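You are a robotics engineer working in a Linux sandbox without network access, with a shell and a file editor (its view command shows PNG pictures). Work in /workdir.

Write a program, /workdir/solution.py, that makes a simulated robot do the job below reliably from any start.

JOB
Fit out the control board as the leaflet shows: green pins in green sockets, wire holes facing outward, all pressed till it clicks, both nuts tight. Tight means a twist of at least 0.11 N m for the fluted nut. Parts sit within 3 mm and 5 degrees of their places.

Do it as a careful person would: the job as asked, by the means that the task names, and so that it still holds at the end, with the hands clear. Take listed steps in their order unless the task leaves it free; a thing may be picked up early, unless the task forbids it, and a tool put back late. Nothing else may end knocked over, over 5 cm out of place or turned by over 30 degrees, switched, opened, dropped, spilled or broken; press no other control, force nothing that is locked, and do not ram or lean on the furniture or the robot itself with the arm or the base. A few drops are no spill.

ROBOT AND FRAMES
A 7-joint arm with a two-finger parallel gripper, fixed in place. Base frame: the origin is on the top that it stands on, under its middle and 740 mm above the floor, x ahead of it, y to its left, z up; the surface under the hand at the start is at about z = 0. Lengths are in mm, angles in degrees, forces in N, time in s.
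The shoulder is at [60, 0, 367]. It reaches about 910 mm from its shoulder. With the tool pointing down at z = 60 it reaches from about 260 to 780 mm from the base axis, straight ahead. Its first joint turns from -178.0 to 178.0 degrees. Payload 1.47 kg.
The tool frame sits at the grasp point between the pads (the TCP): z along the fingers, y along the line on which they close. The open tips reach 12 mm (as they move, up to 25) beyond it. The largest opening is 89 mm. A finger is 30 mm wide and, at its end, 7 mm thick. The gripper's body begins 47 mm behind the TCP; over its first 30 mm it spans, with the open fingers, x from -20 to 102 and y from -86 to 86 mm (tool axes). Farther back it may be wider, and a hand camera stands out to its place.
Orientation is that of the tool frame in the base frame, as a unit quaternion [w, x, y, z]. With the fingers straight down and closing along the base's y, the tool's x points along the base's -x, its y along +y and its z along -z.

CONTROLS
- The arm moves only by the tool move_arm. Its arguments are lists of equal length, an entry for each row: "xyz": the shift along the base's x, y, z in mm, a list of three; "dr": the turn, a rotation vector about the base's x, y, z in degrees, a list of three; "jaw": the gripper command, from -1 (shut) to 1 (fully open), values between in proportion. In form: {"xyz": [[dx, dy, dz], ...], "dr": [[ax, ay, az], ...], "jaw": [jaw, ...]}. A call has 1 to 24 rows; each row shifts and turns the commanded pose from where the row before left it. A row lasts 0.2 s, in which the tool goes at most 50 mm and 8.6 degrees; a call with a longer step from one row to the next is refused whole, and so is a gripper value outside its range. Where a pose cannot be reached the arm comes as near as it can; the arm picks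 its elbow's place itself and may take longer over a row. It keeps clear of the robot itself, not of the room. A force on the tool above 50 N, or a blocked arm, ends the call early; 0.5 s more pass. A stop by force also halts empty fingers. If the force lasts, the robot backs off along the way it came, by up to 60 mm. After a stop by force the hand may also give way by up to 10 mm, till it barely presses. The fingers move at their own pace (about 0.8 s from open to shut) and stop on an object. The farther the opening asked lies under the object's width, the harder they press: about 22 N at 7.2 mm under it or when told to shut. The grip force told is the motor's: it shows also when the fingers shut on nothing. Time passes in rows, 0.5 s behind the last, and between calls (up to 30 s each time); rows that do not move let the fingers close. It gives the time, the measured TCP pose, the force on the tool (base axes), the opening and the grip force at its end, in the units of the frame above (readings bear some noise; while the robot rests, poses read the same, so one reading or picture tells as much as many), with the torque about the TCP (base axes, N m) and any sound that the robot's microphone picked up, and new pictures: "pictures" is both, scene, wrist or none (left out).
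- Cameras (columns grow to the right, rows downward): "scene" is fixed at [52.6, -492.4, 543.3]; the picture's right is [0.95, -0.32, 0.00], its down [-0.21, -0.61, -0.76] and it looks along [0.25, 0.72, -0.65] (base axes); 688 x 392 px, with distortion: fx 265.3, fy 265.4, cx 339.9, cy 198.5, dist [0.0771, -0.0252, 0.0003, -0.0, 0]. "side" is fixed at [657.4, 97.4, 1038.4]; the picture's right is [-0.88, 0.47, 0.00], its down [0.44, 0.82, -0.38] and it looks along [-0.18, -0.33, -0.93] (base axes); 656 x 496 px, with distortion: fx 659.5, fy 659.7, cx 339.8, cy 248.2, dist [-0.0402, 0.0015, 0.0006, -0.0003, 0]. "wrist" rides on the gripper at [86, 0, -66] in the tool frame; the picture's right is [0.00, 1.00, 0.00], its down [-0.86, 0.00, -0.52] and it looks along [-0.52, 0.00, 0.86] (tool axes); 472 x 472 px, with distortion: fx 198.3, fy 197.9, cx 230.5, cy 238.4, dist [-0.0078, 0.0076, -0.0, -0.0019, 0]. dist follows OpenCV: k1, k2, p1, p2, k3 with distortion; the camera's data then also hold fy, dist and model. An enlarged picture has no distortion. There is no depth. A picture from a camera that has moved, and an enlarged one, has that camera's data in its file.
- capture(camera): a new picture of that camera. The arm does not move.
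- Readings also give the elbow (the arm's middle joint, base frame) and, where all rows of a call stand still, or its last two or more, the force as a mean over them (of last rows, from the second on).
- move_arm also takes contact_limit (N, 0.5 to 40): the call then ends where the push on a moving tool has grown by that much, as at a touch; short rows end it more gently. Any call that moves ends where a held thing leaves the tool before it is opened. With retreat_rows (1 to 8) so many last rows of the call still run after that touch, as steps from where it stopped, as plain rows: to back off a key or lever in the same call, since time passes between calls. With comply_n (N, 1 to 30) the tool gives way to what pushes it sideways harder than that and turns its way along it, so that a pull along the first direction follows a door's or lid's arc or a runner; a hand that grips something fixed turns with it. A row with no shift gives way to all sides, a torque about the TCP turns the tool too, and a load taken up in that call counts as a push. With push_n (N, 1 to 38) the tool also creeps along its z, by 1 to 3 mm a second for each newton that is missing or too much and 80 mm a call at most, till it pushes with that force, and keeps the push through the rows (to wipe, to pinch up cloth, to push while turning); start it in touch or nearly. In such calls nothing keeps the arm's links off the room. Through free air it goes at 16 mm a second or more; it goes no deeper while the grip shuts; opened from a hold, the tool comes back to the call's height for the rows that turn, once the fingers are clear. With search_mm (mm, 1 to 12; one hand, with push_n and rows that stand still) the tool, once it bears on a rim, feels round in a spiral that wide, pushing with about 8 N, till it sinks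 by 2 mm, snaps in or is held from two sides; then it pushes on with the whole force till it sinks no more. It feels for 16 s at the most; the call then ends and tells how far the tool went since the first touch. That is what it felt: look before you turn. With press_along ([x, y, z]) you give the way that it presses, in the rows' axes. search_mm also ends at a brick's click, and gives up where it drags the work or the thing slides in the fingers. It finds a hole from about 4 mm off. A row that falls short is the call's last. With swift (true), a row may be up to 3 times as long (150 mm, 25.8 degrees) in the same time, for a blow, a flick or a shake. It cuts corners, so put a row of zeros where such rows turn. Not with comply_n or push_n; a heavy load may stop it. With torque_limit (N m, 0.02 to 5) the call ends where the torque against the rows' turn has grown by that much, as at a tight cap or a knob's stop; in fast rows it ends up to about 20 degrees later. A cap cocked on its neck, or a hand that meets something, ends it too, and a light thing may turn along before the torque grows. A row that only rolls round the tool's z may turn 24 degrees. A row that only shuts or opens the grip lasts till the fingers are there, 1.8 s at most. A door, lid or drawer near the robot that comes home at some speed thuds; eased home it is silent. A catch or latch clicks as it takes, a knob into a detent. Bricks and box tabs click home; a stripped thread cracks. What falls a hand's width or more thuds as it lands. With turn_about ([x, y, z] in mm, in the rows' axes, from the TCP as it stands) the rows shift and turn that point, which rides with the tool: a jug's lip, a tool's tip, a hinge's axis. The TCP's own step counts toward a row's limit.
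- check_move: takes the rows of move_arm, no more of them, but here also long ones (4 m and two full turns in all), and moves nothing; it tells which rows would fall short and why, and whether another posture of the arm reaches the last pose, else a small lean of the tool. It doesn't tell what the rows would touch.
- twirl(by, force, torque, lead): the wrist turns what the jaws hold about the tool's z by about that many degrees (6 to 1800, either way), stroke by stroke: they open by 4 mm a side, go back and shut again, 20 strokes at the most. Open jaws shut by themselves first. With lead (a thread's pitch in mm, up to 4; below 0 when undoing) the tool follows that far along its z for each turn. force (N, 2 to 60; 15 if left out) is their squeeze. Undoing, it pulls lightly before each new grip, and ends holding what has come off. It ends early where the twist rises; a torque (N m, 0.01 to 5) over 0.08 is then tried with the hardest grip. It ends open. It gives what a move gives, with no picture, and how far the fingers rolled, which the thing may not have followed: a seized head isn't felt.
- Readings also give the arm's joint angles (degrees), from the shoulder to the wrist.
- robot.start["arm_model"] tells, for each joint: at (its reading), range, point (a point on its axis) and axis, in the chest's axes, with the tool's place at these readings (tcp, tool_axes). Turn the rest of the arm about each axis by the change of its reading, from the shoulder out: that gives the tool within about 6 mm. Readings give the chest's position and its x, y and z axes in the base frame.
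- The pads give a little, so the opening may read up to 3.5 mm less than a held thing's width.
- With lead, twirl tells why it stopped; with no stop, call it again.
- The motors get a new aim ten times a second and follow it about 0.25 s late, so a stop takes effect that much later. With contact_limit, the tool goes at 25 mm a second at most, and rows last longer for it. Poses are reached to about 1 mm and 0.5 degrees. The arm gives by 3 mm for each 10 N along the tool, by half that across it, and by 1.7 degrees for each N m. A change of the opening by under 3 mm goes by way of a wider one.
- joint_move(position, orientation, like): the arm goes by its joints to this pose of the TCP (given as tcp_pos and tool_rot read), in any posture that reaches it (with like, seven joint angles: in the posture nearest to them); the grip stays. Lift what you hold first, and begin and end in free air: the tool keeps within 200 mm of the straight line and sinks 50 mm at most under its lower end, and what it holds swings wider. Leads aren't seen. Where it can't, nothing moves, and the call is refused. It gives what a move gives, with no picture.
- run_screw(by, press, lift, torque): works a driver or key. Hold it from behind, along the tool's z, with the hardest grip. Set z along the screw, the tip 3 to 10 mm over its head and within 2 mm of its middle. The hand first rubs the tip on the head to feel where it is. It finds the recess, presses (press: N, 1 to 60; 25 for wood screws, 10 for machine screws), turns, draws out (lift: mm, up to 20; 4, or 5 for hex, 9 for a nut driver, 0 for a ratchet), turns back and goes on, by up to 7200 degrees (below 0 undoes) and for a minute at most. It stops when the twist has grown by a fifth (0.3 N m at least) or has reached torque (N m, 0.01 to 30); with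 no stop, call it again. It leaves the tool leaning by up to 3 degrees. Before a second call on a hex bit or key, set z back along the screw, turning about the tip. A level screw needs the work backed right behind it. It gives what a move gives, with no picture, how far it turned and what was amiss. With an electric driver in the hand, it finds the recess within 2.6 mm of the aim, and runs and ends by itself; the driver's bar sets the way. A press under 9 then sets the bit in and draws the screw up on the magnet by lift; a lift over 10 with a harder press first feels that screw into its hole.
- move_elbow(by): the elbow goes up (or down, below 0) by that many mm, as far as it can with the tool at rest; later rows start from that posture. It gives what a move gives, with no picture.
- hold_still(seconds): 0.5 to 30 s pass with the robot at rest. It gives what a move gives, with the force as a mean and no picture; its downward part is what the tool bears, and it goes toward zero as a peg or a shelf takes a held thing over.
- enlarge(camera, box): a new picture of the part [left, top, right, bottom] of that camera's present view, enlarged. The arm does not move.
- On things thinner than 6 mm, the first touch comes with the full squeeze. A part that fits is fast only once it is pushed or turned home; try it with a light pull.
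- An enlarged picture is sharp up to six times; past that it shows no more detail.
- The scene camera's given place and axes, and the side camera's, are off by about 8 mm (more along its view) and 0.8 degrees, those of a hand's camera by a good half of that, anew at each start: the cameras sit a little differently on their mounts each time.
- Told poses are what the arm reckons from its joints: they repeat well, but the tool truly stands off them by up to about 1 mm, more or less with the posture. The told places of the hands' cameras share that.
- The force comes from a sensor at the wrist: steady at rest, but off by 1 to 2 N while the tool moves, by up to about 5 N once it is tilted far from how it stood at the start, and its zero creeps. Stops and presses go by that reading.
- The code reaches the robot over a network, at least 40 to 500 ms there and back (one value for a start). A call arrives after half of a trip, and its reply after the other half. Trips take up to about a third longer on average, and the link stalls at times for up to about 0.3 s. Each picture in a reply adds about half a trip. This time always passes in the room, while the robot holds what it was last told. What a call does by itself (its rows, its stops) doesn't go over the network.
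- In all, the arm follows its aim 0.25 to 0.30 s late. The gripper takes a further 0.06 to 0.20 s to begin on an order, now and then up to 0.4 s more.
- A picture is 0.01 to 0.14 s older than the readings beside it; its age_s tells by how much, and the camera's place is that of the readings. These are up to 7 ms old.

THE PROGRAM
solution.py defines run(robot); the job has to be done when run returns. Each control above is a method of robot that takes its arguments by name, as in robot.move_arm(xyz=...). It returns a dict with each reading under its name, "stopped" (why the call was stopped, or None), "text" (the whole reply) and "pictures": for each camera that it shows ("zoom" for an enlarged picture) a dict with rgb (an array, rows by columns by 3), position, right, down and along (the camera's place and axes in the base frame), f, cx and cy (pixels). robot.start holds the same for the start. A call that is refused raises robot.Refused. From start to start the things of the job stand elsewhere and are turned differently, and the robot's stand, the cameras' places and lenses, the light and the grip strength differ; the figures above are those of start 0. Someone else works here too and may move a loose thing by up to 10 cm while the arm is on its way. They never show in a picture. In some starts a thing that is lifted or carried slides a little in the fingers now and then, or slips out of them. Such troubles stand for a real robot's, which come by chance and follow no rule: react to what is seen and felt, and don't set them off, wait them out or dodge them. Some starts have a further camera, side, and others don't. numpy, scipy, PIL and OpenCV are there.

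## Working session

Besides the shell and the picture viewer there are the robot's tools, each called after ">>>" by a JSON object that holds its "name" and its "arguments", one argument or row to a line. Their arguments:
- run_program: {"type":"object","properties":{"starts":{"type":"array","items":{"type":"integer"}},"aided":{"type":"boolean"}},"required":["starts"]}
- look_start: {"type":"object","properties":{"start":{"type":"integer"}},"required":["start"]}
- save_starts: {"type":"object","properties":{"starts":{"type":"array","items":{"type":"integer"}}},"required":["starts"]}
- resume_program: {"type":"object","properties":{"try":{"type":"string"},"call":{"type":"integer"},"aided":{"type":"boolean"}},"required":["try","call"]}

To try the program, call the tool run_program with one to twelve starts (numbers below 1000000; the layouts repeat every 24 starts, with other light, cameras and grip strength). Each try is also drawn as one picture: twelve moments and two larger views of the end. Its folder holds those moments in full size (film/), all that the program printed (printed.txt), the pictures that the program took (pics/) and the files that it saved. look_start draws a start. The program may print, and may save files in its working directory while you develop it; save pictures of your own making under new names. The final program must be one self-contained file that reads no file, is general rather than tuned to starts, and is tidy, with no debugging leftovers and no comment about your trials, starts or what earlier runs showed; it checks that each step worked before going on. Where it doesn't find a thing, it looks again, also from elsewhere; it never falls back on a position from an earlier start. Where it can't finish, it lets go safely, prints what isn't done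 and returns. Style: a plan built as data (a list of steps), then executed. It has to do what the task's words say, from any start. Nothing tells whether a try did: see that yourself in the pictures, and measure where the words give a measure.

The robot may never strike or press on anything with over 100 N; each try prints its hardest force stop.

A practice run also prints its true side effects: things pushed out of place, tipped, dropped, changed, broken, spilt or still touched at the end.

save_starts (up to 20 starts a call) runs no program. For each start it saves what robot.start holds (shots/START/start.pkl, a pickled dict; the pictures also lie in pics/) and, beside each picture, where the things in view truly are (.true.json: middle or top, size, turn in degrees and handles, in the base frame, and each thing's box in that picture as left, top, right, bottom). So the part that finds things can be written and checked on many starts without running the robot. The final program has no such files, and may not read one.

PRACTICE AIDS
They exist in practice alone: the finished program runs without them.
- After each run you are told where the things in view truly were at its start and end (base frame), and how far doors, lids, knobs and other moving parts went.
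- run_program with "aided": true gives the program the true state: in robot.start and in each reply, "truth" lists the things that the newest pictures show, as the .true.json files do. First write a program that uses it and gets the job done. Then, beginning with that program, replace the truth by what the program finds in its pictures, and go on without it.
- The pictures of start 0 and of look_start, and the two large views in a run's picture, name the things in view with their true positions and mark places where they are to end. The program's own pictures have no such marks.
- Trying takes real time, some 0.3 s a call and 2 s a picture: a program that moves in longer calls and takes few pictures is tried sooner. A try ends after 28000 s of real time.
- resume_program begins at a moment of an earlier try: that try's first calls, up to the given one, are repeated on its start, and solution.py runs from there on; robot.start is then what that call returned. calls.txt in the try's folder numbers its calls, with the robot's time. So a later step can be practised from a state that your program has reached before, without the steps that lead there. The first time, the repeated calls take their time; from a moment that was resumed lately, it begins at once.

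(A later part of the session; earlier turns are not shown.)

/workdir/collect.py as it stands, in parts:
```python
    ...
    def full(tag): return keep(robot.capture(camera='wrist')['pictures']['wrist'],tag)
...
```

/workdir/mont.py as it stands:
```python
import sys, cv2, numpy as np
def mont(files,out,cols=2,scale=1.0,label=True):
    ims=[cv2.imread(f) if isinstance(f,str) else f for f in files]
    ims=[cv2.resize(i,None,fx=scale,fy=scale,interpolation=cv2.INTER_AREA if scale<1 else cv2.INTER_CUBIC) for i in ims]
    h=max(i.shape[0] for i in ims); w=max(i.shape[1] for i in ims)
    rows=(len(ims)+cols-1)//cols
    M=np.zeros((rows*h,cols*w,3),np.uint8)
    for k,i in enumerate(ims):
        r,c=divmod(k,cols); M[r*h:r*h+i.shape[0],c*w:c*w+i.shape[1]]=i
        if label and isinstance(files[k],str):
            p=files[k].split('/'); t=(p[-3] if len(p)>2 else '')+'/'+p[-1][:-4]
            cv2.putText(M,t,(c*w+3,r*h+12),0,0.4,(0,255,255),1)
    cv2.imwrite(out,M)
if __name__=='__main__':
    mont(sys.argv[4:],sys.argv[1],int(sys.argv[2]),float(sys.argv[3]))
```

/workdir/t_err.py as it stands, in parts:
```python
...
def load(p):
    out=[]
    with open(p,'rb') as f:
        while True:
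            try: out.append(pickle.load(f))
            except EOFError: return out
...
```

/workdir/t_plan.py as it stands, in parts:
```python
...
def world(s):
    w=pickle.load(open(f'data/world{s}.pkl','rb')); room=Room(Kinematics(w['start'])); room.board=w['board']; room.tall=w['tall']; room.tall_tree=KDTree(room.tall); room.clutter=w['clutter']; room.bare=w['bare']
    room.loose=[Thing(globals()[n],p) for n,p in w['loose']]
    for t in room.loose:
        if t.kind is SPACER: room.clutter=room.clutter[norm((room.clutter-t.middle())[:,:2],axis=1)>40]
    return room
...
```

```bash
cd /workdir && cat lg.py; for r in 026_start0 026_start4; do echo == $r; grep -n "TOPPLED\|FOUND\|RESULT\|UP lean\|NO \|TROUBLE\|leads\|examine\|search\|askew\|close_on\|stopped" runs/$r/log.txt | cut -c1-210; done
```

```text
import sys,re
L=open(f'runs/{sys.argv[1]}/log.txt').read().split('\n'); a,b=int(sys.argv[2]),int(sys.argv[3]); brief=len(sys.argv)>4
n=0
for l in L:
    m=re.match(r'\[(\d+)\]',l)
    if m: n=int(m[1])
    if a<=n<=b:
        if re.search(r"move_arm (1 |2 \{'contact_limit': 4\}) ?t .* j\s*$",l) and (brief or 'contact' in l): continue
        if brief and re.search(r"(move_arm|joint_move) .* j\s*(\[.*\])?\s*$",l): continue
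        l=re.sub(r"\{'contact_limit': ([\d.]+)\}",r"c\1",l).replace('move_arm','m').replace('joint_move','J').replace(', ',' ')
        print(re.sub(r' +',' ',l)[:int(__import__('os').environ.get('W',170))])
== 026_start0
7:[7] enlarge keys ['stopped', 'text', '5.98 times; it has an f, cx and cy of its own', 'truth', 'pictures']
9:[7]   search AXIS_DRIVER 1 at [645.88 -83.15  11.3 ] yaw 150 tilt 0 q 0.75 a 0.73 0.4s
20:[14] -- close_on vs plan [ 0.2  -0.04  0.71 -0.08 -0.24 -0.09] marks 549 z 0.5 TRUE axis driver d [ 0.31 -0.23 -0.51] yaw 150.0 tilt 1 4s
32:[25] move_arm 14 {'contact_limit': 2.5} t 42.7 [471.7, 46.3, 24.2] F [0.8, 0.0, 0.7] w 9.0 22.3 j  stopped in row 13: TOUCH  
37:[29]   search AXIS_DRIVER 6 at [462.95   3.77  10.13] yaw 156 tilt 105 q 0.00 a -1.00 1.4s
39:[29] !! look_again TROUBLE the axis driver is not where it was expected
40:[29] !! set_down TROUBLE the axis driver is not where it was expected
41:[29] RESULT FAILED the axis driver is not where it was expected
51:[39] -- leads axis driver [] 1s
55:[43] -- leads axis driver [array([ 477., -216.,   30.])] 1s
59:[47]   search AXIS_DRIVER 6 at [ 476.4  -211.11   10.13] yaw -120 tilt 105 q 0.13 a 0.09 1.4s
60:[47]   askew AXIS_DRIVER at [ 479.62 -208.87   26.54] tilt 101 q 0.10 a -0.53 9.8s TRUE control board d [-24.62 -58.13   4.46] yaw 176.0 tilt 0
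61:[47] -- examine False TRUE control board d [-22.13 -51.38   0.85] yaw 176.0 tilt 0 14s
64:[50] -- leads axis driver [] 1s
67:[53] -- leads axis driver [array([ 473., -208.,   21.])] 1s
70:[56] -- leads axis driver [] 0s
73:[59] -- leads axis driver [array([ 328., -301.,    6.]), array([ 473., -207.,   23.]), array([ 473., -208.,   23.])] 1s
77:[63]   search AXIS_DRIVER 6 at [ 322.38 -302.13    8.17] yaw -155 tilt 108 q 0.69 a 0.89 1.6s
78:[63] -- examine True TRUE axis driver d [-3.64 -1.03  1.93] yaw -155.0 tilt 108 5s
81:[63] NO TOPPLE PLAN
82:[63] TOPPLED axis driver want 3 got 4
92:[73] -- leads axis driver [array([ 328., -299.,    6.])] 1s
96:[77]   search AXIS_DRIVER 6 at [ 322.37 -302.19    8.16] yaw -155 tilt 108 q 0.68 a 0.88 1.5s
97:[77] -- examine True TRUE axis driver d [-4.16 -2.52  2.22] yaw -155.0 tilt 108 4s
100:[77] FOUND axis driver 4 False
101:[77] UP lean 12 12 13.9
106:[81]   search AXIS_DRIVER 1 at [ 319.09 -304.29   11.52] yaw -155 tilt 0 q 0.31 a 0.19 0.5s
117:[88] -- close_on vs plan [-0.2  -0.33  0.06 -0.01  0.07 -0.14] marks 698 z 11.6 TRUE axis driver d [ 0.82 -0.43 -0.16] yaw -151.0 tilt 108 5s
128:[98] move_arm 13 {'contact_limit': 2.5} t 159.6 [579.7, -21.3, 30.2] F [0.8, 0.2, 0.3] w 14.1 16.2 j  stopped in row 9: TOUCH  
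133:[102]   search AXIS_DRIVER 1 at [559.09 -21.71  11.57] yaw -179 tilt 0 q 0.28 a 0.20 0.5s
137:[102] UP lean 33 59 20.4
142:[106]   search AXIS_DRIVER 1 at [573.86 -22.28  11.52] yaw -39 tilt 0 q 0.16 a 0.14 0.5s
150:[111] move_arm 9 {'contact_limit': 2.5} t 182.8 [575.0, -21.1, 28.9] F [0.4, 0.8, 0.7] w 27.2 0.0 j  stopped in row 9: TOUCH  
154:[114] -- close_on vs plan [-1.9   0.18  1.26 -0.02 -0.3  -0.02] marks 780 z 11.0 TRUE axis driver d [5.22 0.57 0.49] yaw -179.0 tilt 108 6s
168:[126]   search AXIS_DRIVER 1 at [462.8   25.65  11.32] yaw -149 tilt 0 q 0.82 a 0.74 0.5s
172:[126] RESULT axis driver [3] [4, 4, 0]
177:[130]   search EXTRUDER_DRIVER 1 at [ 647.68 -200.03   11.16] yaw -46 tilt 0 q 0.79 a 0.64 0.4s
189:[138] -- close_on vs plan [ 0.34  0.01 -1.01  0.09  0.2   0.15] marks 697 z 0.5 TRUE extruder driver d [ 1.11  1.19 -0.5 ] yaw -46.0 tilt 0 6s
211:[158]   search EXTRUDER_DRIVER 6 at [639.6  -50.94  10.07] yaw -0 tilt 105 q 0.60 a 0.67 1.5s
215:[158] TOPPLED extruder driver want 1 got 1
224:[166]   search EXTRUDER_DRIVER 1 at [639.23 -54.09  11.5 ] yaw -0 tilt 0 q 0.17 a 0.19 0.4s
235:[173] -- close_on vs plan [ 1.09 -0.02 -2.02  0.09 -0.09 -0.1 ] marks 666 z 13.1 TRUE extruder driver d [ 0.84  0.33 -0.13] yaw 0.0 tilt 105 4s
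246:[183] move_arm 14 {'contact_limit': 2.5} t 304.8 [550.0, -21.5, 29.2] F [0.5, 0.4, 0.2] w 16.6 16.5 j  stopped in row 12: TOUCH  
251:[187]   search EXTRUDER_DRIVER 1 at [563.75 -21.67  11.55] yaw -92 tilt 0 q 0.14 a 0.29 0.5s
255:[187] TOPPLED extruder driver want 5 got 5
265:[197] -- leads extruder driver [array([563., -22.,   6.])] 1s
269:[201]   search EXTRUDER_DRIVER 6 at [563.61 -21.64  11.43] yaw -90 tilt 180 q 0.75 a 0.80 1.6s
270:[201] -- examine True TRUE extruder driver d [2.06 1.45 5.23] yaw -90.0 tilt 180 4s
273:[201] FOUND extruder driver 5 False
274:[201] UP lean 30 45 16.7
279:[205]   search EXTRUDER_DRIVER 1 at [557.37 -21.5   11.47] yaw -93 tilt 0 q 0.15 a 0.19 0.5s
289:[211] -- close_on vs plan [-0.1  -0.12 -0.79  0.01 -0.03  0.01] marks 677 z 22.4 TRUE extruder driver d [ 0.65  0.03 -0.43] yaw -91.0 tilt 178 4s
298:[219] move_arm 14 {'contact_limit': 2.5} t 369.9 [571.2, -32.8, 29.9] F [0.5, 0.4, 0.5] w 16.6 18.0 j  stopped in row 11: TOUCH  
303:[223]   search EXTRUDER_DRIVER 1 at [562.04 -20.02  11.49] yaw -151 tilt 0 q 0.22 a 0.09 0.5s
307:[223] UP lean 45 39 16.7
314:[229]   search EXTRUDER_DRIVER 6 at [564.2  -21.92  10.13] yaw -149 tilt 105 q 0.60 a 0.89 1.5s
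323:[235] move_arm 9 {'contact_limit': 2.5} t 399.1 [557.5, -11.7, 28.4] F [0.7, 0.2, 0.5] w 23.0 0.0 j  stopped in row 9: TOUCH  
327:[238] -- close_on vs plan [ 1.14  0.11 -0.54  0.36  0.02 -0.34] marks 739 z 12.7 TRUE extruder driver d [0.95 0.43 0.27] yaw -148.0 tilt 105 6s
336:[246] move_arm 13 {'contact_limit': 2.5} t 422.7 [551.8, -21.7, 28.9] F [0.3, 0.3, -0.2] w 16.6 17.4 j  stopped in row 12: TOUCH  
341:[250]   search EXTRUDER_DRIVER 1 at [562.59 -21.28  11.16] yaw 90 tilt 0 q 0.83 a 0.68 0.7s
345:[250] RESULT extruder driver [1, 5] [5, 1, 0]
346:[250] NO TOPPLE PLAN
347:[250] TOPPLED fluted nut want 1 got 0
348:[250] NO TOPPLE PLAN
349:[250] TOPPLED fluted nut want 2 got 0
359:[260] -- leads fluted nut [array([ 248., -438.,    7.]), array([ 125., -322.,    6.]), array([  65., -373.,    6.]), array([ -10., -427.,    6.])] 1s
363:[264]   search NUT 3 at [ 263.52 -443.15   10.88] yaw 24 tilt 90 q 0.07 a -0.19 0.5s
364:[264] -- examine False TRUE fan bracket d [ 36.92 143.04   0.45] yaw -92.0 tilt 0 3s
368:[268]   search NUT 3 at [ 124.46 -320.52    6.19] yaw 164 tilt 0 q 0.78 a 0.85 0.7s
369:[268] -- examine True TRUE fluted nut d [1.41 0.89 0.23] yaw -53.0 tilt 0 4s
372:[268] FOUND fluted nut 0 False
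373:[268] RESULT fluted nut [1, 2] [0]
== 026_start4
4:[3] NO TOPPLE PLAN
5:[3] TOPPLED radio module want 3 got 0
9:[7] enlarge keys ['stopped', 'text', '3.12 times; it has an f, cx and cy of its own', 'truth', 'pictures']
18:[15] -- leads radio module [array([660., -91.,  17.]), array([ 916., -133.,    6.]), array([ 757., -197.,    6.])] 1s
22:[19]   search RADIO 6 at [655.59 -94.07   8.81] yaw 106 tilt 90 q 0.22 a 0.12 1.4s
23:[19] -- examine False TRUE terminal block d [-90.86 -10.39  -4.71] yaw -28.0 tilt 0 5s
25:[20] -- examine False TRUE radio module d [-155.94  -65.24    1.16] yaw 105.0 tilt 0 1s
29:[24]   search RADIO 6 at [ 759.23 -197.54    7.22] yaw 105 tilt 0 q 0.85 a 0.53 1.4s
30:[24] -- examine True TRUE radio module d [ 2.78 -0.67  1.01] yaw 105.0 tilt 0 4s
33:[24] FOUND radio module 0 False
34:[24] RESULT radio module [3] [0]
39:[28]   search RADIO 1 at [ 760.43 -197.92    7.37] yaw 105 tilt 0 q 0.78 a 0.37 0.4s
50:[35] -- close_on vs plan [-0.99 -0.06 -0.19  0.01 -0.1   0.02] marks 405 z 0.5 TRUE radio module d [-0.99 -0.18 -0.22] yaw 105.0 tilt 0 6s
63:[47] move_arm 14 {'contact_limit': 2.5} t 77.1 [533.6, 9.5, 29.4] F [-0.4, -0.3, 1.2] w 16.7 23.8 j  stopped in row 11: TOUCH  
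68:[51]   search RADIO 1 at [521.61   9.32   7.18] yaw 90 tilt 0 q 0.31 a -0.56 0.4s
72:[51] TOPPLED radio module want 1 got 1
77:[55]   search RADIO 6 at [515.2    9.47  11.31] yaw 89 tilt 70 q 0.61 a -0.02 1.3s
79:[55] !! look_again TROUBLE the radio module is not where it was expected
80:[55] RESULT FAILED the radio module is not where it was expected
90:[65] -- leads radio module [array([ 312., -151.,    5.]), array([477., -95.,  11.]), array([454., 185.,   5.]), array([507.,  10.,   6.])] 1s
94:[69]   search RADIO 6 at [ 292.88 -148.39   11.52] yaw -55 tilt 70 q 0.09 a 0.30 1.4s
95:[69] -- examine False TRUE flat fuse d [35.12 38.74 -1.87] yaw 67.0 tilt 90 5s
99:[73]   search RADIO 6 at [490.4  -88.18  11.52] yaw -109 tilt 70 q 0.12 a -0.50 1.4s
100:[73] -- examine False TRUE flat fuse d [ 1.06  3.78 -8.06] yaw -108.0 tilt 90 5s
104:[77]   search RADIO 6 at [455.32 202.19  11.53] yaw -36 tilt 70 q 0.01 a 0.02 1.4s
105:[77] -- examine False TRUE radio module d [  61.51 -175.59    5.52] yaw 90.0 tilt 67 4s
109:[81]   search RADIO 6 at [511.26   9.74  11.53] yaw 94 tilt 70 q 0.34 a -0.35 1.3s
110:[81] -- examine False TRUE radio module d [ 9.21 -0.7   5.28] yaw 90.0 tilt 67 4s
114:[85] -- leads radio module [array([ 503., -254.,   22.]), array([ 456., -252.,   30.]), array([ 478., -252.,   22.]), array([ 449., -224.,   23.])] 1s
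118:[89]   search RADIO 6 at [ 503.84 -245.03   11.53] yaw 93 tilt 70 q 0.15 a 0.13 1.2s
119:[89]   askew RADIO at [ 504.12 -240.35   36.91] tilt 103 q 0.15 a -0.37 9.8s TRUE control board d [-54.12 -22.65  -5.91] yaw 180.0 tilt 0
120:[89] -- examine False TRUE control board d [-52.52  -9.42   8.68] yaw 180.0 tilt 0 14s
124:[93]   search RADIO 6 at [ 473.63 -251.87    8.8 ] yaw 27 tilt 90 q 0.31 a 0.49 1.3s
125:[93]   askew RADIO at [ 453.11 -235.85   29.53] tilt 86 q 0.10 a -0.56 8.8s TRUE control board d [ -3.11 -27.15   1.47] yaw 180.0 tilt 0
126:[93] -- examine False TRUE control board d [ -6.21 -10.8    0.57] yaw 180.0 tilt 0 18s
130:[97]   search RADIO 6 at [ 474.6  -245.22   11.53] yaw -129 tilt 70 q 0.13 a 0.02 1.2s
131:[97]   askew RADIO at [ 484.67 -261.88   37.05] tilt 98 q 0.18 a -0.37 10.3s TRUE control board d [-34.67  -1.12  -6.05] yaw 180.0 tilt 0
132:[97] -- examine False TRUE control board d [-28.4  -10.87   8.87] yaw 180.0 tilt 0 19s
136:[101]   search RADIO 6 at [ 457.22 -237.07    8.8 ] yaw -74 tilt 90 q 0.53 a 0.24 1.4s
137:[101]   askew RADIO at [ 468.78 -219.01   30.07] tilt 96 q 0.08 a -0.34 9.9s TRUE control board d [-18.78 -43.99   0.93] yaw 180.0 tilt 0
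138:[101] -- examine False TRUE control board d [  1.32 -38.95   7.94] yaw 180.0 tilt 0 18s
141:[104] -- leads radio module [array([ 502., -246.,   22.]), array([ 456., -304.,   42.]), array([ 477., -245.,   22.]), array([ 452., -240.,   22.])] 1s
145:[108]   search RADIO 6 at [ 461.73 -297.75    7.2 ] yaw -90 tilt 0 q 0.81 a 0.81 1.1s
146:[108]   askew RADIO at [ 455.33 -294.92   49.9 ] tilt 70 q 0.06 a 0.15 8.9s TRUE control board d [ -5.33  31.92 -18.9 ] yaw 180.0 tilt 0
147:[108] -- examine False TRUE control board d [ -5.55  40.61 -11.33] yaw 180.0 tilt 0 14s
150:[111] -- leads radio module [array([ 382., -185.,   22.]), array([477., -95.,  12.]), array([514.,   7.,   7.]), array([ 411., -180.,   22.])] 1s
154:[115]   search RADIO 6 at [ 401.85 -183.52   11.52] yaw -83 tilt 70 q 0.06 a 0.20 1.1s
155:[115]   askew RADIO at [ 401.28 -184.26   28.46] tilt 125 q 0.07 a 0.06 9.5s TRUE terminal block d [ 13.72  72.26 -16.46] yaw 104.0 tilt 0
156:[115] -- examine False TRUE terminal block d [32.9  73.38 -9.72] yaw 104.0 tilt 0 14s
160:[119]   search RADIO 6 at [ 427.99 -181.07   11.53] yaw -42 tilt 70 q 0.10 a 0.06 1.3s
161:[119]   askew RADIO at [ 412.5  -180.01   29.74] tilt 96 q 0.18 a -0.49 9.2s TRUE terminal block d [  2.5   68.01 -17.74] yaw 104.0 tilt 0
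162:[119] -- examine False TRUE terminal block d [ 4.08 67.71 -9.93] yaw 104.0 tilt 0 17s
165:[122] -- leads radio module [array([512.,   5.,   6.]), array([751., 192.,   6.])] 1s
169:[126]   search RADIO 6 at [758.28 196.61  11.53] yaw -24 tilt 70 q 0.01 a -0.01 1.4s
170:[126] -- examine False TRUE radio module d [-235.13 -182.7     4.6 ] yaw 90.0 tilt 67 4s
173:[129] -- leads radio module [array([ 385., -193.,   32.]), array([ 424., -246.,   23.]), array([  53., -247.,    4.]), array([ 449., -248.,   23.])] 1s
177:[133]   search RADIO 6 at [ 421.28 -242.82   11.53] yaw -180 tilt 70 q 0.28 a 0.11 1.2s
178:[133]   askew RADIO at [ 424.81 -233.64   30.17] tilt 102 q 0.08 a -0.47 10.5s TRUE control board d [ 25.19 -29.36   0.83] yaw 180.0 tilt 0
179:[133] -- examine False TRUE control board d [ 26.07 -17.24   8.02] yaw 180.0 tilt 0 15s
185:[139]   search RADIO 6 at [  63.21 -240.75   11.53] yaw 2 tilt 70 q 0.03 a -0.14 1.5s
186:[139] -- examine False TRUE fluted nut d [163.56 -13.     1.54] yaw -113.0 tilt 0 11s
189:[142] -- leads radio module [array([ 425., -327.,   42.]), array([ 424., -337.,   42.]), array([ 435., -316.,   42.]), array([ 498., -252.,   31.])] 1s
193:[146]   search RADIO 6 at [ 419.6  -316.36    7.2 ] yaw -87 tilt 0 q 0.00 a -1.00 1.0s
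194:[146]   askew RADIO at [ 437.07 -330.61   48.81] tilt 65 q 0.09 a 0.18 10.8s TRUE axis driver d [ 23.93 -53.39 -37.81] yaw 25.0 tilt 0
195:[146] -- examine False TRUE control board d [ 25.09  63.67 -11.4 ] yaw 180.0 tilt 0 15s
198:[149] -- leads radio module [array([-15., -99.,   4.]), array([ 361., -260.,   23.]), array([  39., -237.,    5.]), array([ 376., -200.,   22.])] 1s
199:[149] -- examine False TRUE terminal block d [263.09  -4.18   7.75] yaw -6.0 tilt 0 0s
203:[153]   search RADIO 6 at [ 378.7  -261.25    8.8 ] yaw 36 tilt 90 q 0.06 a 0.45 1.3s
204:[153]   askew RADIO at [ 383.23 -261.2    35.29] tilt 88 q 0.09 a 0.22 11.0s TRUE control board d [66.77 -1.8  -4.29] yaw 180.0 tilt 0
205:[153] -- examine False TRUE fan bracket d [-57.9  -30.91 -15.64] yaw -89.0 tilt 0 16s
217:[165]   search RADIO 6 at [  55.67 -241.37   11.53] yaw -9 tilt 70 q 0.06 a -0.22 1.2s
218:[165] -- examine False TRUE fluted nut d [178.16 -23.15   1.12] yaw -113.0 tilt 0 13s
222:[169]   search RADIO 6 at [ 391.23 -196.93   11.53] yaw 7 tilt 70 q 0.02 a 0.23 1.2s
223:[169]   askew RADIO at [ 396.36 -198.24   33.03] tilt 126 q 0.08 a 0.16 11.7s TRUE control board d [ 53.64 -64.76  -2.03] yaw 180.0 tilt 0
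224:[169] -- examine False TRUE flat fuse d [-28.78  87.84 -19.3 ] yaw 67.0 tilt 90 17s
227:[172] -- leads radio module [array([ 466., -264.,   31.]), array([ 443., -267.,   22.]), array([ 491., -266.,   22.]), array([ 435., -338.,   42.])] 1s
231:[176]   search RADIO 6 at [ 475.43 -257.43   11.53] yaw -171 tilt 70 q 0.07 a 0.04 1.9s
232:[176]   askew RADIO at [ 471.   -279.21   30.78] tilt 105 q 0.11 a -0.53 14.2s TRUE control board d [-21.    16.21   0.22] yaw 180.0 tilt 0
233:[176] -- examine False TRUE control board d [-16.03   1.43   0.34] yaw 180.0 tilt 0 19s
237:[180]   search RADIO 6 at [ 445.4  -250.88    7.2 ] yaw 180 tilt 0 q 0.00 a -1.00 1.6s
238:[180]   askew RADIO at [ 446.27 -280.09   27.21] tilt 102 q 0.08 a -0.44 13.0s TRUE control board d [ 3.73 17.09  3.79] yaw 180.0 tilt 0
239:[180] -- examine False TRUE control board d [7.04 4.21 8.84] yaw 180.0 tilt 0 23s
243:[184]   search RADIO 6 at [ 487.97 -249.84    7.2 ] yaw 3 tilt 0 q 0.00 a -1.00 1.7s
244:[184]   askew RADIO at [ 488.93 -278.16   29.59] tilt 98 q 0.09 a -0.50 13.2s TRUE control board d [-38.93  15.16   1.41] yaw 180.0 tilt 0
245:[184] -- examine False TRUE control board d [-41.02   2.97   8.78] yaw 180.0 tilt 0 21s
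249:[188]   search RADIO 6 at [ 434.36 -326.79    7.2 ] yaw -93 tilt 0 q 0.00 a -1.00 1.3s
250:[188]   askew RADIO at [ 429.55 -354.11   17.53] tilt 99 q 0.04 a -0.82 11.9s TRUE axis driver d [ 31.45 -29.89  -6.53] yaw 25.0 tilt 0
251:[188] -- examine False TRUE axis driver d [ 26.31 -45.5  -31.38] yaw 25.0 tilt 0 20s
254:[191] -- leads radio module [array([-125., -336.,    6.]), array([  59., -232.,    5.]), array([ -61., -332.,    6.]), array([  -8., -332.,    6.])] 1s
260:[197]   search RADIO 6 at [-126.82 -336.78    7.21] yaw 2 tilt 0 q 0.09 a 0.21 1.8s
261:[197] -- examine False TRUE fluted nut d [342.34  75.57   0.32] yaw -113.0 tilt 0 6s
276:[212]   search RADIO 6 at [  67.57 -244.47   11.53] yaw -3 tilt 70 q 0.05 a -0.05 1.2s
277:[212] -- examine False TRUE fluted nut d [158.39 -27.77   0.76] yaw -113.0 tilt 0 13s
283:[218]   search RADIO 6 at [ -56.91 -331.74   11.54] yaw -13 tilt 70 q 0.30 a -0.09 1.7s
284:[218] -- examine False TRUE fluted nut d [278.08  72.35   0.26] yaw -113.0 tilt 0 8s
288:[222]   search RADIO 6 at [  -5.36 -331.82   11.53] yaw 176 tilt 70 q 0.17 a -0.20 1.7s
289:[222] -- examine False TRUE fluted nut d [224.62  72.     0.19] yaw -113.0 tilt 0 5s
292:[225] -- leads radio module [array([ -31., -879.,    7.])] 1s
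294:[226] -- examine False TRUE fluted nut d [247.93 619.04  -0.71] yaw -113.0 tilt 0 1s
303:[232]   search FAN 1 at [661.83 -87.36   5.69] yaw 65 tilt 0 q 0.89 a 0.81 0.2s
312:[238] move_arm 9 {'contact_limit': 2.5} t 497.5 [659.4, -92.6, 27.8] F [-0.2, -0.3, 0.2] w 47.2 0.2 j  stopped in row 9: TOUCH  
316:[241] -- close_on vs plan [-1.22 -0.27  0.84 -0.01 -0.   -0.04] marks 277 z 0.2 TRUE terminal block d [-93.2  -15.74   6.72] yaw -28.0 tilt 0 6s
327:[251] move_arm 13 {'contact_limit': 2.5} t 519.7 [464.7, 21.4, 25.6] F [0.1, -1.2, 2.0] w 40.0 25.4 j  stopped in row 13: TOUCH  
332:[255]   search FAN 1 at [440.71   4.49   5.57] yaw 30 tilt 0 q 0.19 a 0.26 0.3s
336:[255] TOPPLED fan want 1 got 1
341:[259]   search FAN 1 at [461.53  21.04   5.59] yaw 118 tilt 0 q 0.21 a 0.55 0.2s
351:[265] -- close_on vs plan [-0.38  0.23  1.06 -0.    0.21  0.01] marks 84 z 20.5 TRUE radio module d [70.34 -2.3  -9.5 ] yaw 90.0 tilt 67 4s
360:[273] move_arm 14 {'contact_limit': 2.5} t 561.5 [455.4, 8.7, 25.2] F [0.0, -0.7, 1.7] w 40.0 24.9 j  stopped in row 12: TOUCH  
365:[277]   search FAN 1 at [444.64   8.98   5.45] yaw 90 tilt 0 q 0.52 a 0.46 0.2s
369:[277] TOPPLED fan want 2 got 2
379:[287] -- leads fan [array([446.,   9.,   6.])] 1s
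383:[291]   search FAN 3 at [444.43   9.22   5.64] yaw 0 tilt 180 q 0.62 a 0.82 0.4s
384:[291] -- examine True TRUE radio module d [70.47  0.06  5.24] yaw 90.0 tilt 67 3s
387:[291] FOUND fan 2 False
388:[291] UP lean 60 30 40
395:[297]   search FAN 1 at [444.99   8.96   5.69] yaw -180 tilt 0 q 0.51 a 0.46 0.3s
402:[301] move_arm 8 {'contact_limit': 2.5} t 602.5 [455.1, 9.1, 24.9] F [0.1, -0.7, 1.7] w 47.2 0.0 j  stopped in row 8: TOUCH  
406:[304] -- close_on vs plan [ 0.34  0.02 -0.32 -0.02 -0.03  0.01] marks 90 z 10.4 TRUE radio module d [71.19 -0.43  5.67] yaw 90.0 tilt 67 4s
419:[316] move_arm 13 {'contact_limit': 2.5} t 631.5 [573.5, -6.9, 30.2] F [-0.1, -0.5, 0.7] w 40.0 24.6 j  stopped in row 10: TOUCH  
424:[320]   search FAN 1 at [610.85  -8.54   5.53] yaw 85 tilt 0 q 0.20 a 0.58 0.2s
428:[320] UP lean 30 60 40
435:[326]   search FAN 1 at [576.5   -7.69   5.62] yaw 96 tilt 0 q 0.25 a 0.44 0.2s
447:[334] -- close_on vs plan [ 1.14  0.16 -0.3   0.01  0.28  0.03] marks 326 z 20.5 TRUE radio module d [-76.4   15.81  -9.51] yaw 90.0 tilt 67 5s
460:[346] move_arm 14 {'contact_limit': 2.5} t 678.1 [454.2, 9.5, 25.2] F [0.1, -0.8, 2.0] w 40.5 25.3 j  stopped in row 10: TOUCH  
465:[350]   search FAN 1 at [444.09   9.43   5.56] yaw 90 tilt 0 q 0.79 a 0.64 0.4s
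469:[350] RESULT fan [1, 2] [2, 1, 0]
470:[350] NO TOPPLE PLAN
471:[350] TOPPLED blue fuse want 1 got 0
481:[360] -- leads blue fuse [array([477., -94.,   6.]), array([ 423., -190.,   22.]), array([ 400., -189.,   22.]), array([ 448., -186.,   22.])] 1s
485:[364]   search BLUE_FUSE 3 at [476.71 -90.73   3.09] yaw -76 tilt 90 q 0.86 a 0.90 0.4s
486:[364] -- examine True TRUE flat fuse d [ 0.97  3.31 -2.76] yaw -108.0 tilt 90 3s
489:[364] FOUND blue fuse 0 False
490:[364] RESULT blue fuse [1] [0]
497:[370]   search SPACER 1 at [522.15 -91.54  16.25] yaw 57 tilt 0 q 0.71 a 0.91 0.3s
506:[376] move_arm 8 {'contact_limit': 2.5} t 720.5 [532.5, -71.0, 25.9] F [-0.1, -1.8, 2.2] w 20.8 0.4 j  stopped in row 7: TOUCH  
510:[379] -- close_on vs plan [ 1.26 -0.09 -0.05  0.    0.14  0.  ] marks 162 z 0.3 TRUE tall spacer d [ 0.03 -0.51 -0.11] yaw 18.0 tilt 0 5s
521:[389] move_arm 15 {'contact_limit': 2.5} t 742.1 [584.3, -6.4, 31.1] F [0.1, -0.5, 0.1] w 14.0 18.6 j  stopped in row 11: TOUCH  
526:[393]   search SPACER 2 at [595.07  -2.54   7.36] yaw -13 tilt 90 q 0.58 a 0.94 0.4s
530:[393] TOPPLED spacer want 1 got 1
540:[403] -- leads spacer [array([594.,  -3.,   6.])] 1s
544:[407]   search SPACER 2 at [592.87  -2.01   7.42] yaw -179 tilt 90 q 0.54 a 0.81 0.3s
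545:[407] -- examine True TRUE tall spacer d [-0.29  0.36  1.24] yaw -90.0 tilt 90 3s
548:[407] FOUND spacer 1 False
549:[407] UP lean 30 60 14
554:[411]   search SPACER 1 at [610.31  -2.8   16.29] yaw 51 tilt 0 q 0.21 a 0.33 0.3s
563:[417] move_arm 8 {'contact_limit': 2.5} t 783.0 [601.8, -2.3, 29.5] F [0.2, 0.0, 1.9] w 20.5 0.1 j  stopped in row 7: TOUCH  
567:[420] -- close_on vs plan [ 0.89  0.26 -0.56 -0.03 -0.29 -0.06] marks 140 z 7.2 TRUE tall spacer d [ 2.93  0.22 -0.25] yaw -90.0 tilt 90 5s
576:[428] move_arm 14 {'contact_limit': 2.5} t 803.9 [559.9, 33.8, 25.6] F [-0.1, -0.4, 0.5] w 14.0 20.2 j  stopped in row 12: TOUCH  
581:[432]   search SPACER 1 at [548.19  53.09  16.26] yaw 23 tilt 0 q 0.68 a 0.55 0.3s
585:[432] RESULT spacer [1] [1, 0]
```

```bash
cd /workdir && W=200 python3 lg.py 026_start0 14 36; grep -n "stopped in\|force\|REFUSED" runs/026_start4/log.txt | grep -v TOUCH | cut -c1-260; ls runs/026_start0/v00[23]* runs/026_start4/v00[58]*
```

```text
[14] sight AXIS_DRIVER d [0.29 0.49 0. ] [0.01 0.02 0.12] q 0.74 a 0.71
[14] -- close_on vs plan [ 0.2 -0.04 0.71 -0.08 -0.24 -0.09] marks 549 z 0.5 TRUE axis driver d [ 0.31 -0.23 -0.51] yaw 150.0 tilt 1 4s
[15] m 6 c8 t 24.3 [638.3 -96.2 57.5] F [0.3 0.1 -0.2] w 9.0 21.5 j 
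[16] m 6 t 26.2 [620.9 -125.5 119.0] F [0.5 0.5 -0.3] w 9.0 22.0 j 
[17] J t 27.4 [621.0 -125.8 229.5] F [-0.2 -0.2 0.0] w 9.0 21.9 j [-40 25 20 107 28 48 80] 
[18] m 1 t 28.2 [621.0 -125.3 229.3] F [0.0 -0.3 0.1] w 9.0 22.4 j 
[19] J t 31.4 [503.2 100.9 76.4] F [0.6 -0.2 0.1] w 9.0 21.7 j [ 38 68 -14 69 -19 100 152] 
[20] m 1 t 32.2 [503.2 100.7 76.3] F [0.7 0.1 -0.1] w 9.0 21.5 j 
[21] slide [0. 0. 0.] pitch 0.0 gain 0.000 n 549 1.1s
[21] -- check_hold TRUE axis driver d [ 0.63 0.59 -0.26] yaw 149.0 tilt 94 2s
[22] m 15 c4 t 37.1 [473.1 46.0 46.6] F [0.6 0.4 -0.1] w 9.0 21.6 j 
[23] m 4 c4 t 38.6 [471.8 46.4 32.1] F [0.7 0.4 -0.3] w 9.0 21.7 j 
[25] m 14 c2.5 t 42.7 [471.7 46.3 24.2] F [0.8 0.0 0.7] w 9.0 22.3 j stopped in row 13: TOUCH 
[26] m 1 t 44.3 [471.7 46.4 24.3] F [0.7 0.4 0.7] w 16.3 1.6 j 
[27] m 7 c8 t 46.4 [483.4 66.3 34.7] F [0.4 -0.2 -0.3] w 16.3 0.8 j 
[28] m 3 t 47.6 [502.7 101.1 75.2] F [0.4 0.1 -0.2] w 16.3 1.2 j 
[29] sight AXIS_DRIVER d [ 0.27 -0.2 0. ] [ 0. 0. -0.05] q 0.00 a -1.00
[29] search AXIS_DRIVER 6 at [462.95 3.77 10.13] yaw 156 tilt 105 q 0.00 a -1.00 1.4s
[29] sight AXIS_DRIVER d [ 0.18 -0.19 0.05] [0.16 0.09 0.05] q 0.00 a -1.00
[29] !! look_again TROUBLE the axis driver is not where it was expected
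[29] !! set_down TROUBLE the axis driver is not where it was expected
[29] RESULT FAILED the axis driver is not where it was expected
[30] m 7 c8 t 51.6 [514.5 120.3 85.0] F [0.3 0.2 -0.2] w 16.3 0.8 j 
[31] m 3 t 52.9 [533.8 156.5 125.7] F [1.0 0.3 0.3] w 16.3 1.0 j 
[32] J t 56.7 [478.1 -267.4 254.7] F [0.2 0.4 -0.4] w 16.3 1.5 j [-26 2 -7 133 0 30 0] 
[33] m 1 t 57.5 [478.4 -267.2 254.6] F [0.1 0.4 -0.1] w 16.3 0.7 j 
[34] m 1 t 59.2 [478.3 -267.3 255.2] F [0.2 0.0 -0.2] w 88.3 0.1 j {'heard': 'thud'} 
[35] sight BOARD d [-0.25 0.2 -0.36] [-0.13 -0.05 -0.03] q 0.78 a 0.72
[36] J t 61.4 [486.8 25.5 239.7] F [0.2 0.0 -0.1] w 88.3 0.0 j [ 3 -9 1 148 0 26 0] 
11:[8] joint_move   t 13.6 [767.9, -217.2, 246.8] F [-3.1, 0.5, -0.2] w 88.8 0.1 j [-17  49   0  62   0  54   0] the force on the tool passed its limit at 50 N (the readings are from after the stop)  
14:[11] joint_move   t 17.4 [779.3, -208.5, 249.1] F [-0.2, 1.6, -3.4] w 88.8 0.0 j [-26  51  10  61   8  52 -43] DEV 86 the force on the tool passed its limit at 59 N (the readings are from after the stop)  
24:[20] joint_move   t 29.7 [792.4, -111.7, 182.4] F [-2.9, -0.9, -0.2] w 88.8 0.1 j [-9 47  1 84 -1 22  1] the force on the tool passed its limit at 50 N (the readings are from after the stop)  
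208:[156] joint_move REFUSED it found no way there; nothing moved
211:[159] joint_move REFUSED it found no way there; nothing moved
212:[160] joint_move REFUSED it found no way there; nothing moved
214:[162] joint_move REFUSED it found no way there; nothing moved
264:[200] joint_move REFUSED it found no way there; nothing moved
265:[201] joint_move REFUSED it found no way there; nothing moved
268:[204] joint_move REFUSED it found no way there; nothing moved
270:[206] joint_move REFUSED it found no way there; nothing moved
271:[207] joint_move REFUSED it found no way there; nothing moved
273:[209] joint_move REFUSED it found no way there; nothing moved
293:[226] joint_move   t 477.2 [81.5, -595.1, 366.0] F [0.2, 5.4, 0.0] w 88.8 0.0 j [-85   5  -3 116   0  31   0] DEV 61 the force on the tool passed its limit at 50 N (the readings are from after the stop)  
450:[337] joint_move REFUSED it found no way there; nothing moved
runs/026_start0/v0021_slide.jpg
runs/026_start0/v0029_AXIS_DRIVER.jpg
runs/026_start0/v0029_s_AXIS_DRIVER.jpg
runs/026_start0/v0035_BOARD.jpg
runs/026_start4/v0051_RADIO.jpg
runs/026_start4/v0051_s_RADIO.jpg
runs/026_start4/v0055_RADIO.jpg
runs/026_start4/v0055_s_RADIO.jpg
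runs/026_start4/v0081_s_RADIO.jpg
runs/026_start4/v0089_a_RADIO.jpg
runs/026_start4/v0089_s_RADIO.jpg
```

```bash
cd /workdir && W=200 python3 lg.py 026_start4 3 24; W=200 python3 lg.py 026_start4 222 228; cat t_map.py | head -30; python3 mont.py m.jpg 3 1 runs/026_start4/v0051_RADIO.jpg runs/026_start4/v0055_s_RADIO.jpg runs/026_start4/v0081_s_RADIO.jpg; ls shots/4/pics
```

```text
[3] m 1 t 5.9 [509.2 -33.5 344.9] F [-0.3 -0.6 -0.7] w 88.8 0.0 j 
[3] NO TOPPLE PLAN
[3] TOPPLED radio module want 3 got 0
[4] J t 8.1 [473.8 -260.1 256.5] F [-0.3 -0.3 -0.3] w 88.8 0.0 j [-26 0 -6 134 0 30 0] 
[5] m 1 t 9.8 [472.8 -261.7 256.6] F [-0.3 -0.2 -0.3] w 88.8 0.1 j 
[6] m 1 t 10.6 [472.8 -261.7 256.6] F [-0.3 -0.3 -0.2] w 88.8 0.2 j 
[7] enlarge keys ['stopped' 'text' '3.12 times; it has an f cx and cy of its own' 'truth' 'pictures']
[7] sight BOARD d [0. 0.32 0.27] [-0.06 -0.02 0. ] q 0.74 a 0.75
[8] J t 13.6 [767.9 -217.2 246.8] F [-3.1 0.5 -0.2] w 88.8 0.1 j [-17 49 0 62 0 54 0] the force on the tool passed its limit at 50 N (the readings are from after the stop) 
[9] J t 15.3 [780.1 -215.7 251.9] F [-35.7 -18.3 -11.4] w 88.8 0.2 j [-26 52 10 58 7 54 -45] 
[10] m 1 t 16.2 [779.8 -216.6 252.2] F [-36.9 -18.5 -11.9] w 88.8 0.0 j 
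[11] J t 17.4 [779.3 -208.5 249.1] F [-0.2 1.6 -3.4] w 88.8 0.0 j [-26 51 10 61 8 52 -43] DEV 86 the force on the tool passed its limit at 59 N (the readings are from after the stop) 
[12] J t 19.4 [705.7 -181.6 235.7] F [-0.4 -0.8 -1.0] w 88.8 0.2 j [-15 28 0 111 0 6 0] 
[13] m 1 t 20.2 [706.0 -181.6 235.2] F [-0.4 -0.9 -0.9] w 88.8 0.0 j 
[14] m 1 t 21.1 [706.0 -181.6 235.3] F [-0.4 -0.9 -0.9] w 88.8 0.0 j 
[15] -- leads radio module [array([660. -91. 17.]) array([ 916. -133. 6.]) array([ 757. -197. 6.])] 1s
[16] J t 23.9 [644.2 -89.4 105.0] F [-0.3 0.1 -0.3] w 88.8 0.1 j [-10 35 1 114 -1 16 1] 
[17] m 1 t 25.5 [643.8 -88.5 104.5] F [-0.4 -0.2 -0.3] w 88.8 0.0 j 
[18] m 1 t 26.4 [643.7 -88.4 104.4] F [-0.4 -0.1 -0.5] w 88.8 0.2 j 
[19] search RADIO 6 at [655.59 -94.07 8.81] yaw 106 tilt 90 q 0.22 a 0.12 1.4s
[19] -- examine False TRUE terminal block d [-90.86 -10.39 -4.71] yaw -28.0 tilt 0 5s
[20] J t 29.7 [792.4 -111.7 182.4] F [-2.9 -0.9 -0.2] w 88.8 0.1 j [-9 47 1 84 -1 22 1] the force on the tool passed its limit at 50 N (the readings are from after the stop) 
[20] -- examine False TRUE radio module d [-155.94 -65.24 1.16] yaw 105.0 tilt 0 1s
[21] J t 31.0 [739.9 -193.7 92.5] F [-0.1 -0.2 -0.5] w 88.8 0.1 j [-15 55 -1 79 1 31 0] 
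[22] m 1 t 31.8 [741.7 -192.7 93.5] F [-0.2 -0.3 -0.3] w 88.8 0.0 j 
[23] m 1 t 32.7 [741.8 -192.7 93.7] F [-0.2 -0.3 -0.2] w 88.8 0.0 j 
[24] search RADIO 6 at [ 759.23 -197.54 7.22] yaw 105 tilt 0 q 0.85 a 0.53 1.4s
[24] -- examine True TRUE radio module d [ 2.78 -0.67 1.01] yaw 105.0 tilt 0 4s
[24] -- seek radio module True 16s
[24] -- recover 20s
[24] FOUND radio module 0 False
[24] RESULT radio module [3] [0]
[222] search RADIO 6 at [ -5.36 -331.82 11.53] yaw 176 tilt 70 q 0.17 a -0.20 1.7s
[222] -- examine False TRUE fluted nut d [224.62 72. 0.19] yaw -113.0 tilt 0 5s
[223] J t 473.8 [105.1 -447.7 345.3] F [0.0 -0.6 0.7] w 88.8 0.0 j [-85 -20 0 143 0 32 0] 
[224] m 1 t 474.6 [105.1 -447.8 345.2] F [0.0 -0.6 0.8] w 88.8 0.0 j 
[225] -- leads radio module [array([ -31. -879. 7.])] 1s
[226] J t 477.2 [81.5 -595.1 366.0] F [0.2 5.4 0.0] w 88.8 0.0 j [-85 5 -3 116 0 31 0] DEV 61 the force on the tool passed its limit at 50 N (the readings are from after the stop) 
[226] -- examine False TRUE fluted nut d [247.93 619.04 -0.71] yaw -113.0 tilt 0 1s
[226] -- seek radio module False 406s
[226] -- recover 416s
[227] J t 480.4 [365.2 -209.4 285.2] F [-0.1 -0.1 0.4] w 88.8 0.0 j [-34 -16 -1 141 0 56 0] 
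[228] m 1 t 482.0 [366.1 -207.9 285.0] F [-0.1 -0.1 0.5] w 88.8 0.0 j 
import pickle,sys,numpy as np,cv2
ims=[]
for r in sys.argv[1:]:
    w=pickle.load(open(f'runs/{r}/world.pkl','rb')); im=np.full((700,700,3),255,np.uint8)
    P=lambda p:(int(350-p[1]*0.4),int(450-p[0]*0.4))
    for p in w['bare']: cv2.circle(im,P(p),2,(220,240,220),-1)
    for p in w['clutter']: cv2.circle(im,P(p),1,(150,150,150),-1)
    t=w['tall']
    for p in t[np.argsort(t[:,2])]: cv2.circle(im,P(p),2,tuple(int(c) for c in cv2.applyColorMap(np.uint8([[min(p[2],255)]]),cv2.COLORMAP_JET)[0,0]),-1)
    for n,p in w['loose']: cv2.circle(im,P(p[:3,3]),3,(0,0,0),-1)
    cv2.drawMarker(im,P((0,0)),(0,0,0)); cv2.drawMarker(im,P(w['board'][:3,3]),(255,0,0)); ims.append(im)
cv2.imwrite('tmp/m2.png',np.hstack(ims))
000_scene.json
000_scene.png
000_scene.true.json
000_side.json
000_side.png
000_side.true.json
000_wrist.json
000_wrist.png
000_wrist.true.json
```

View /workdir/m.jpg

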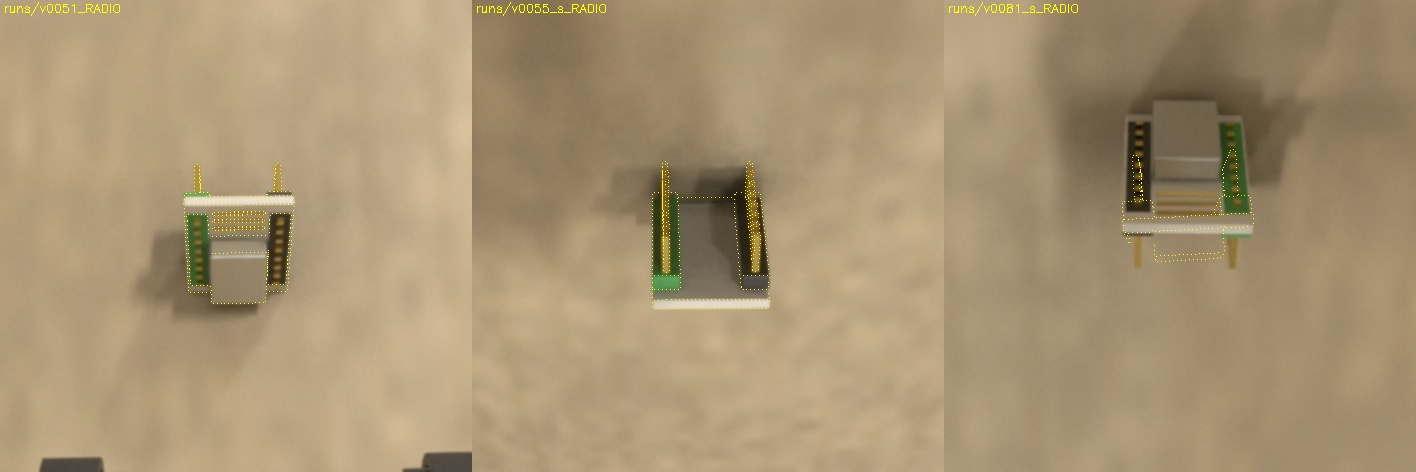

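View /workdir/runs/026_start4/film.png

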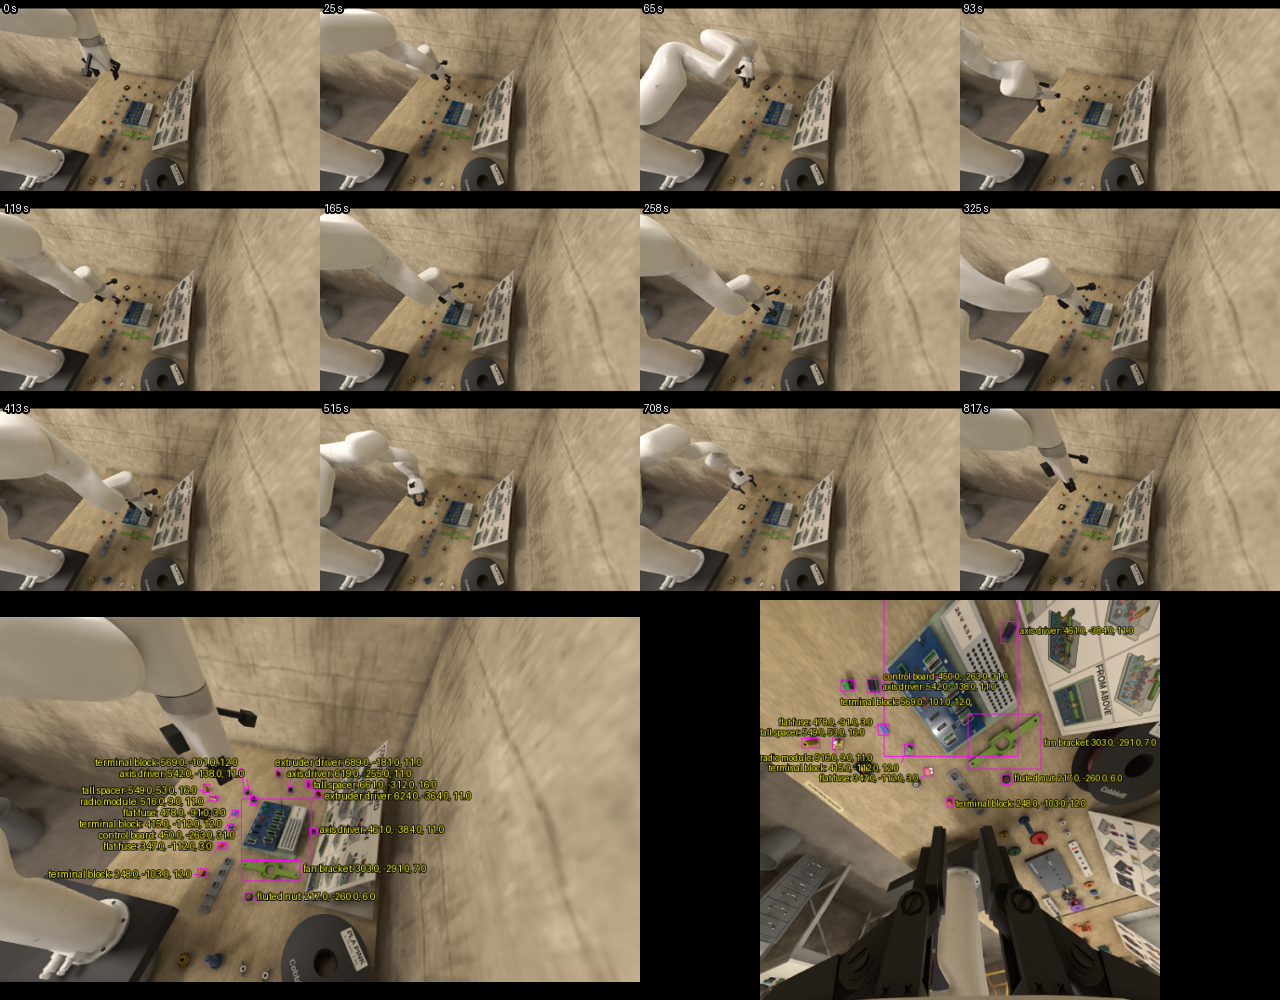

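```bash
cd /workdir && cat > t_map.py <<'E'
import pickle,sys,numpy as np,cv2
ims=[]
for r in sys.argv[1:]:
    w=pickle.load(open(f'data/world{r}.pkl' if r.isdigit() else f'runs/{r}/world.pkl','rb')); im=np.full((520,520,3),255,np.uint8)
    P=lambda p:(int(260-p[1]*0.25),int(300-p[0]*0.25))
    for p in w['bare']: cv2.circle(im,P(p),2,(220,240,220),-1)
    for p in w['clutter']: cv2.circle(im,P(p),1,(150,150,150),-1)
    t=w['tall']
    for p in t[np.argsort(t[:,2])]: cv2.circle(im,P(p),1,tuple(int(c) for c in cv2.applyColorMap(np.uint8([[min(p[2]*0.6,255)]]),cv2.COLORMAP_JET)[0,0]),-1)
    for n,p in w['loose']: cv2.circle(im,P(p[:3,3]),2,(0,0,0),-1)
    cv2.drawMarker(im,P((0,0)),(0,0,0)); cv2.drawMarker(im,P(w['board'][:3,3]),(255,0,0)); cv2.putText(im,r+' n%d'%len(t),(5,15),0,.5,(0,0,0)); ims.append(im)
while len(ims)%3: ims.append(ims[0]*0)
cv2.imwrite('m.png',np.vstack([np.hstack(ims[i:i+3]) for i in range(0,len(ims),3)]))
E
ls data/world*; python3 t_map.py 0 1 2 4 5 6 7 8 9; python3 mont.py m.jpg 4 0.6 $(for i in 0 1 2 3 4 5 6 7 8 9 10 11; do echo shots/$i/pics/000_scene.png; done)
```

```text
data/world0.pkl
data/world1.pkl
data/world10.pkl
data/world11.pkl
data/world2.pkl
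data/world3.pkl
data/world4.pkl
data/world5.pkl
data/world6.pkl
data/world7.pkl
data/world8.pkl
data/world9.pkl
```

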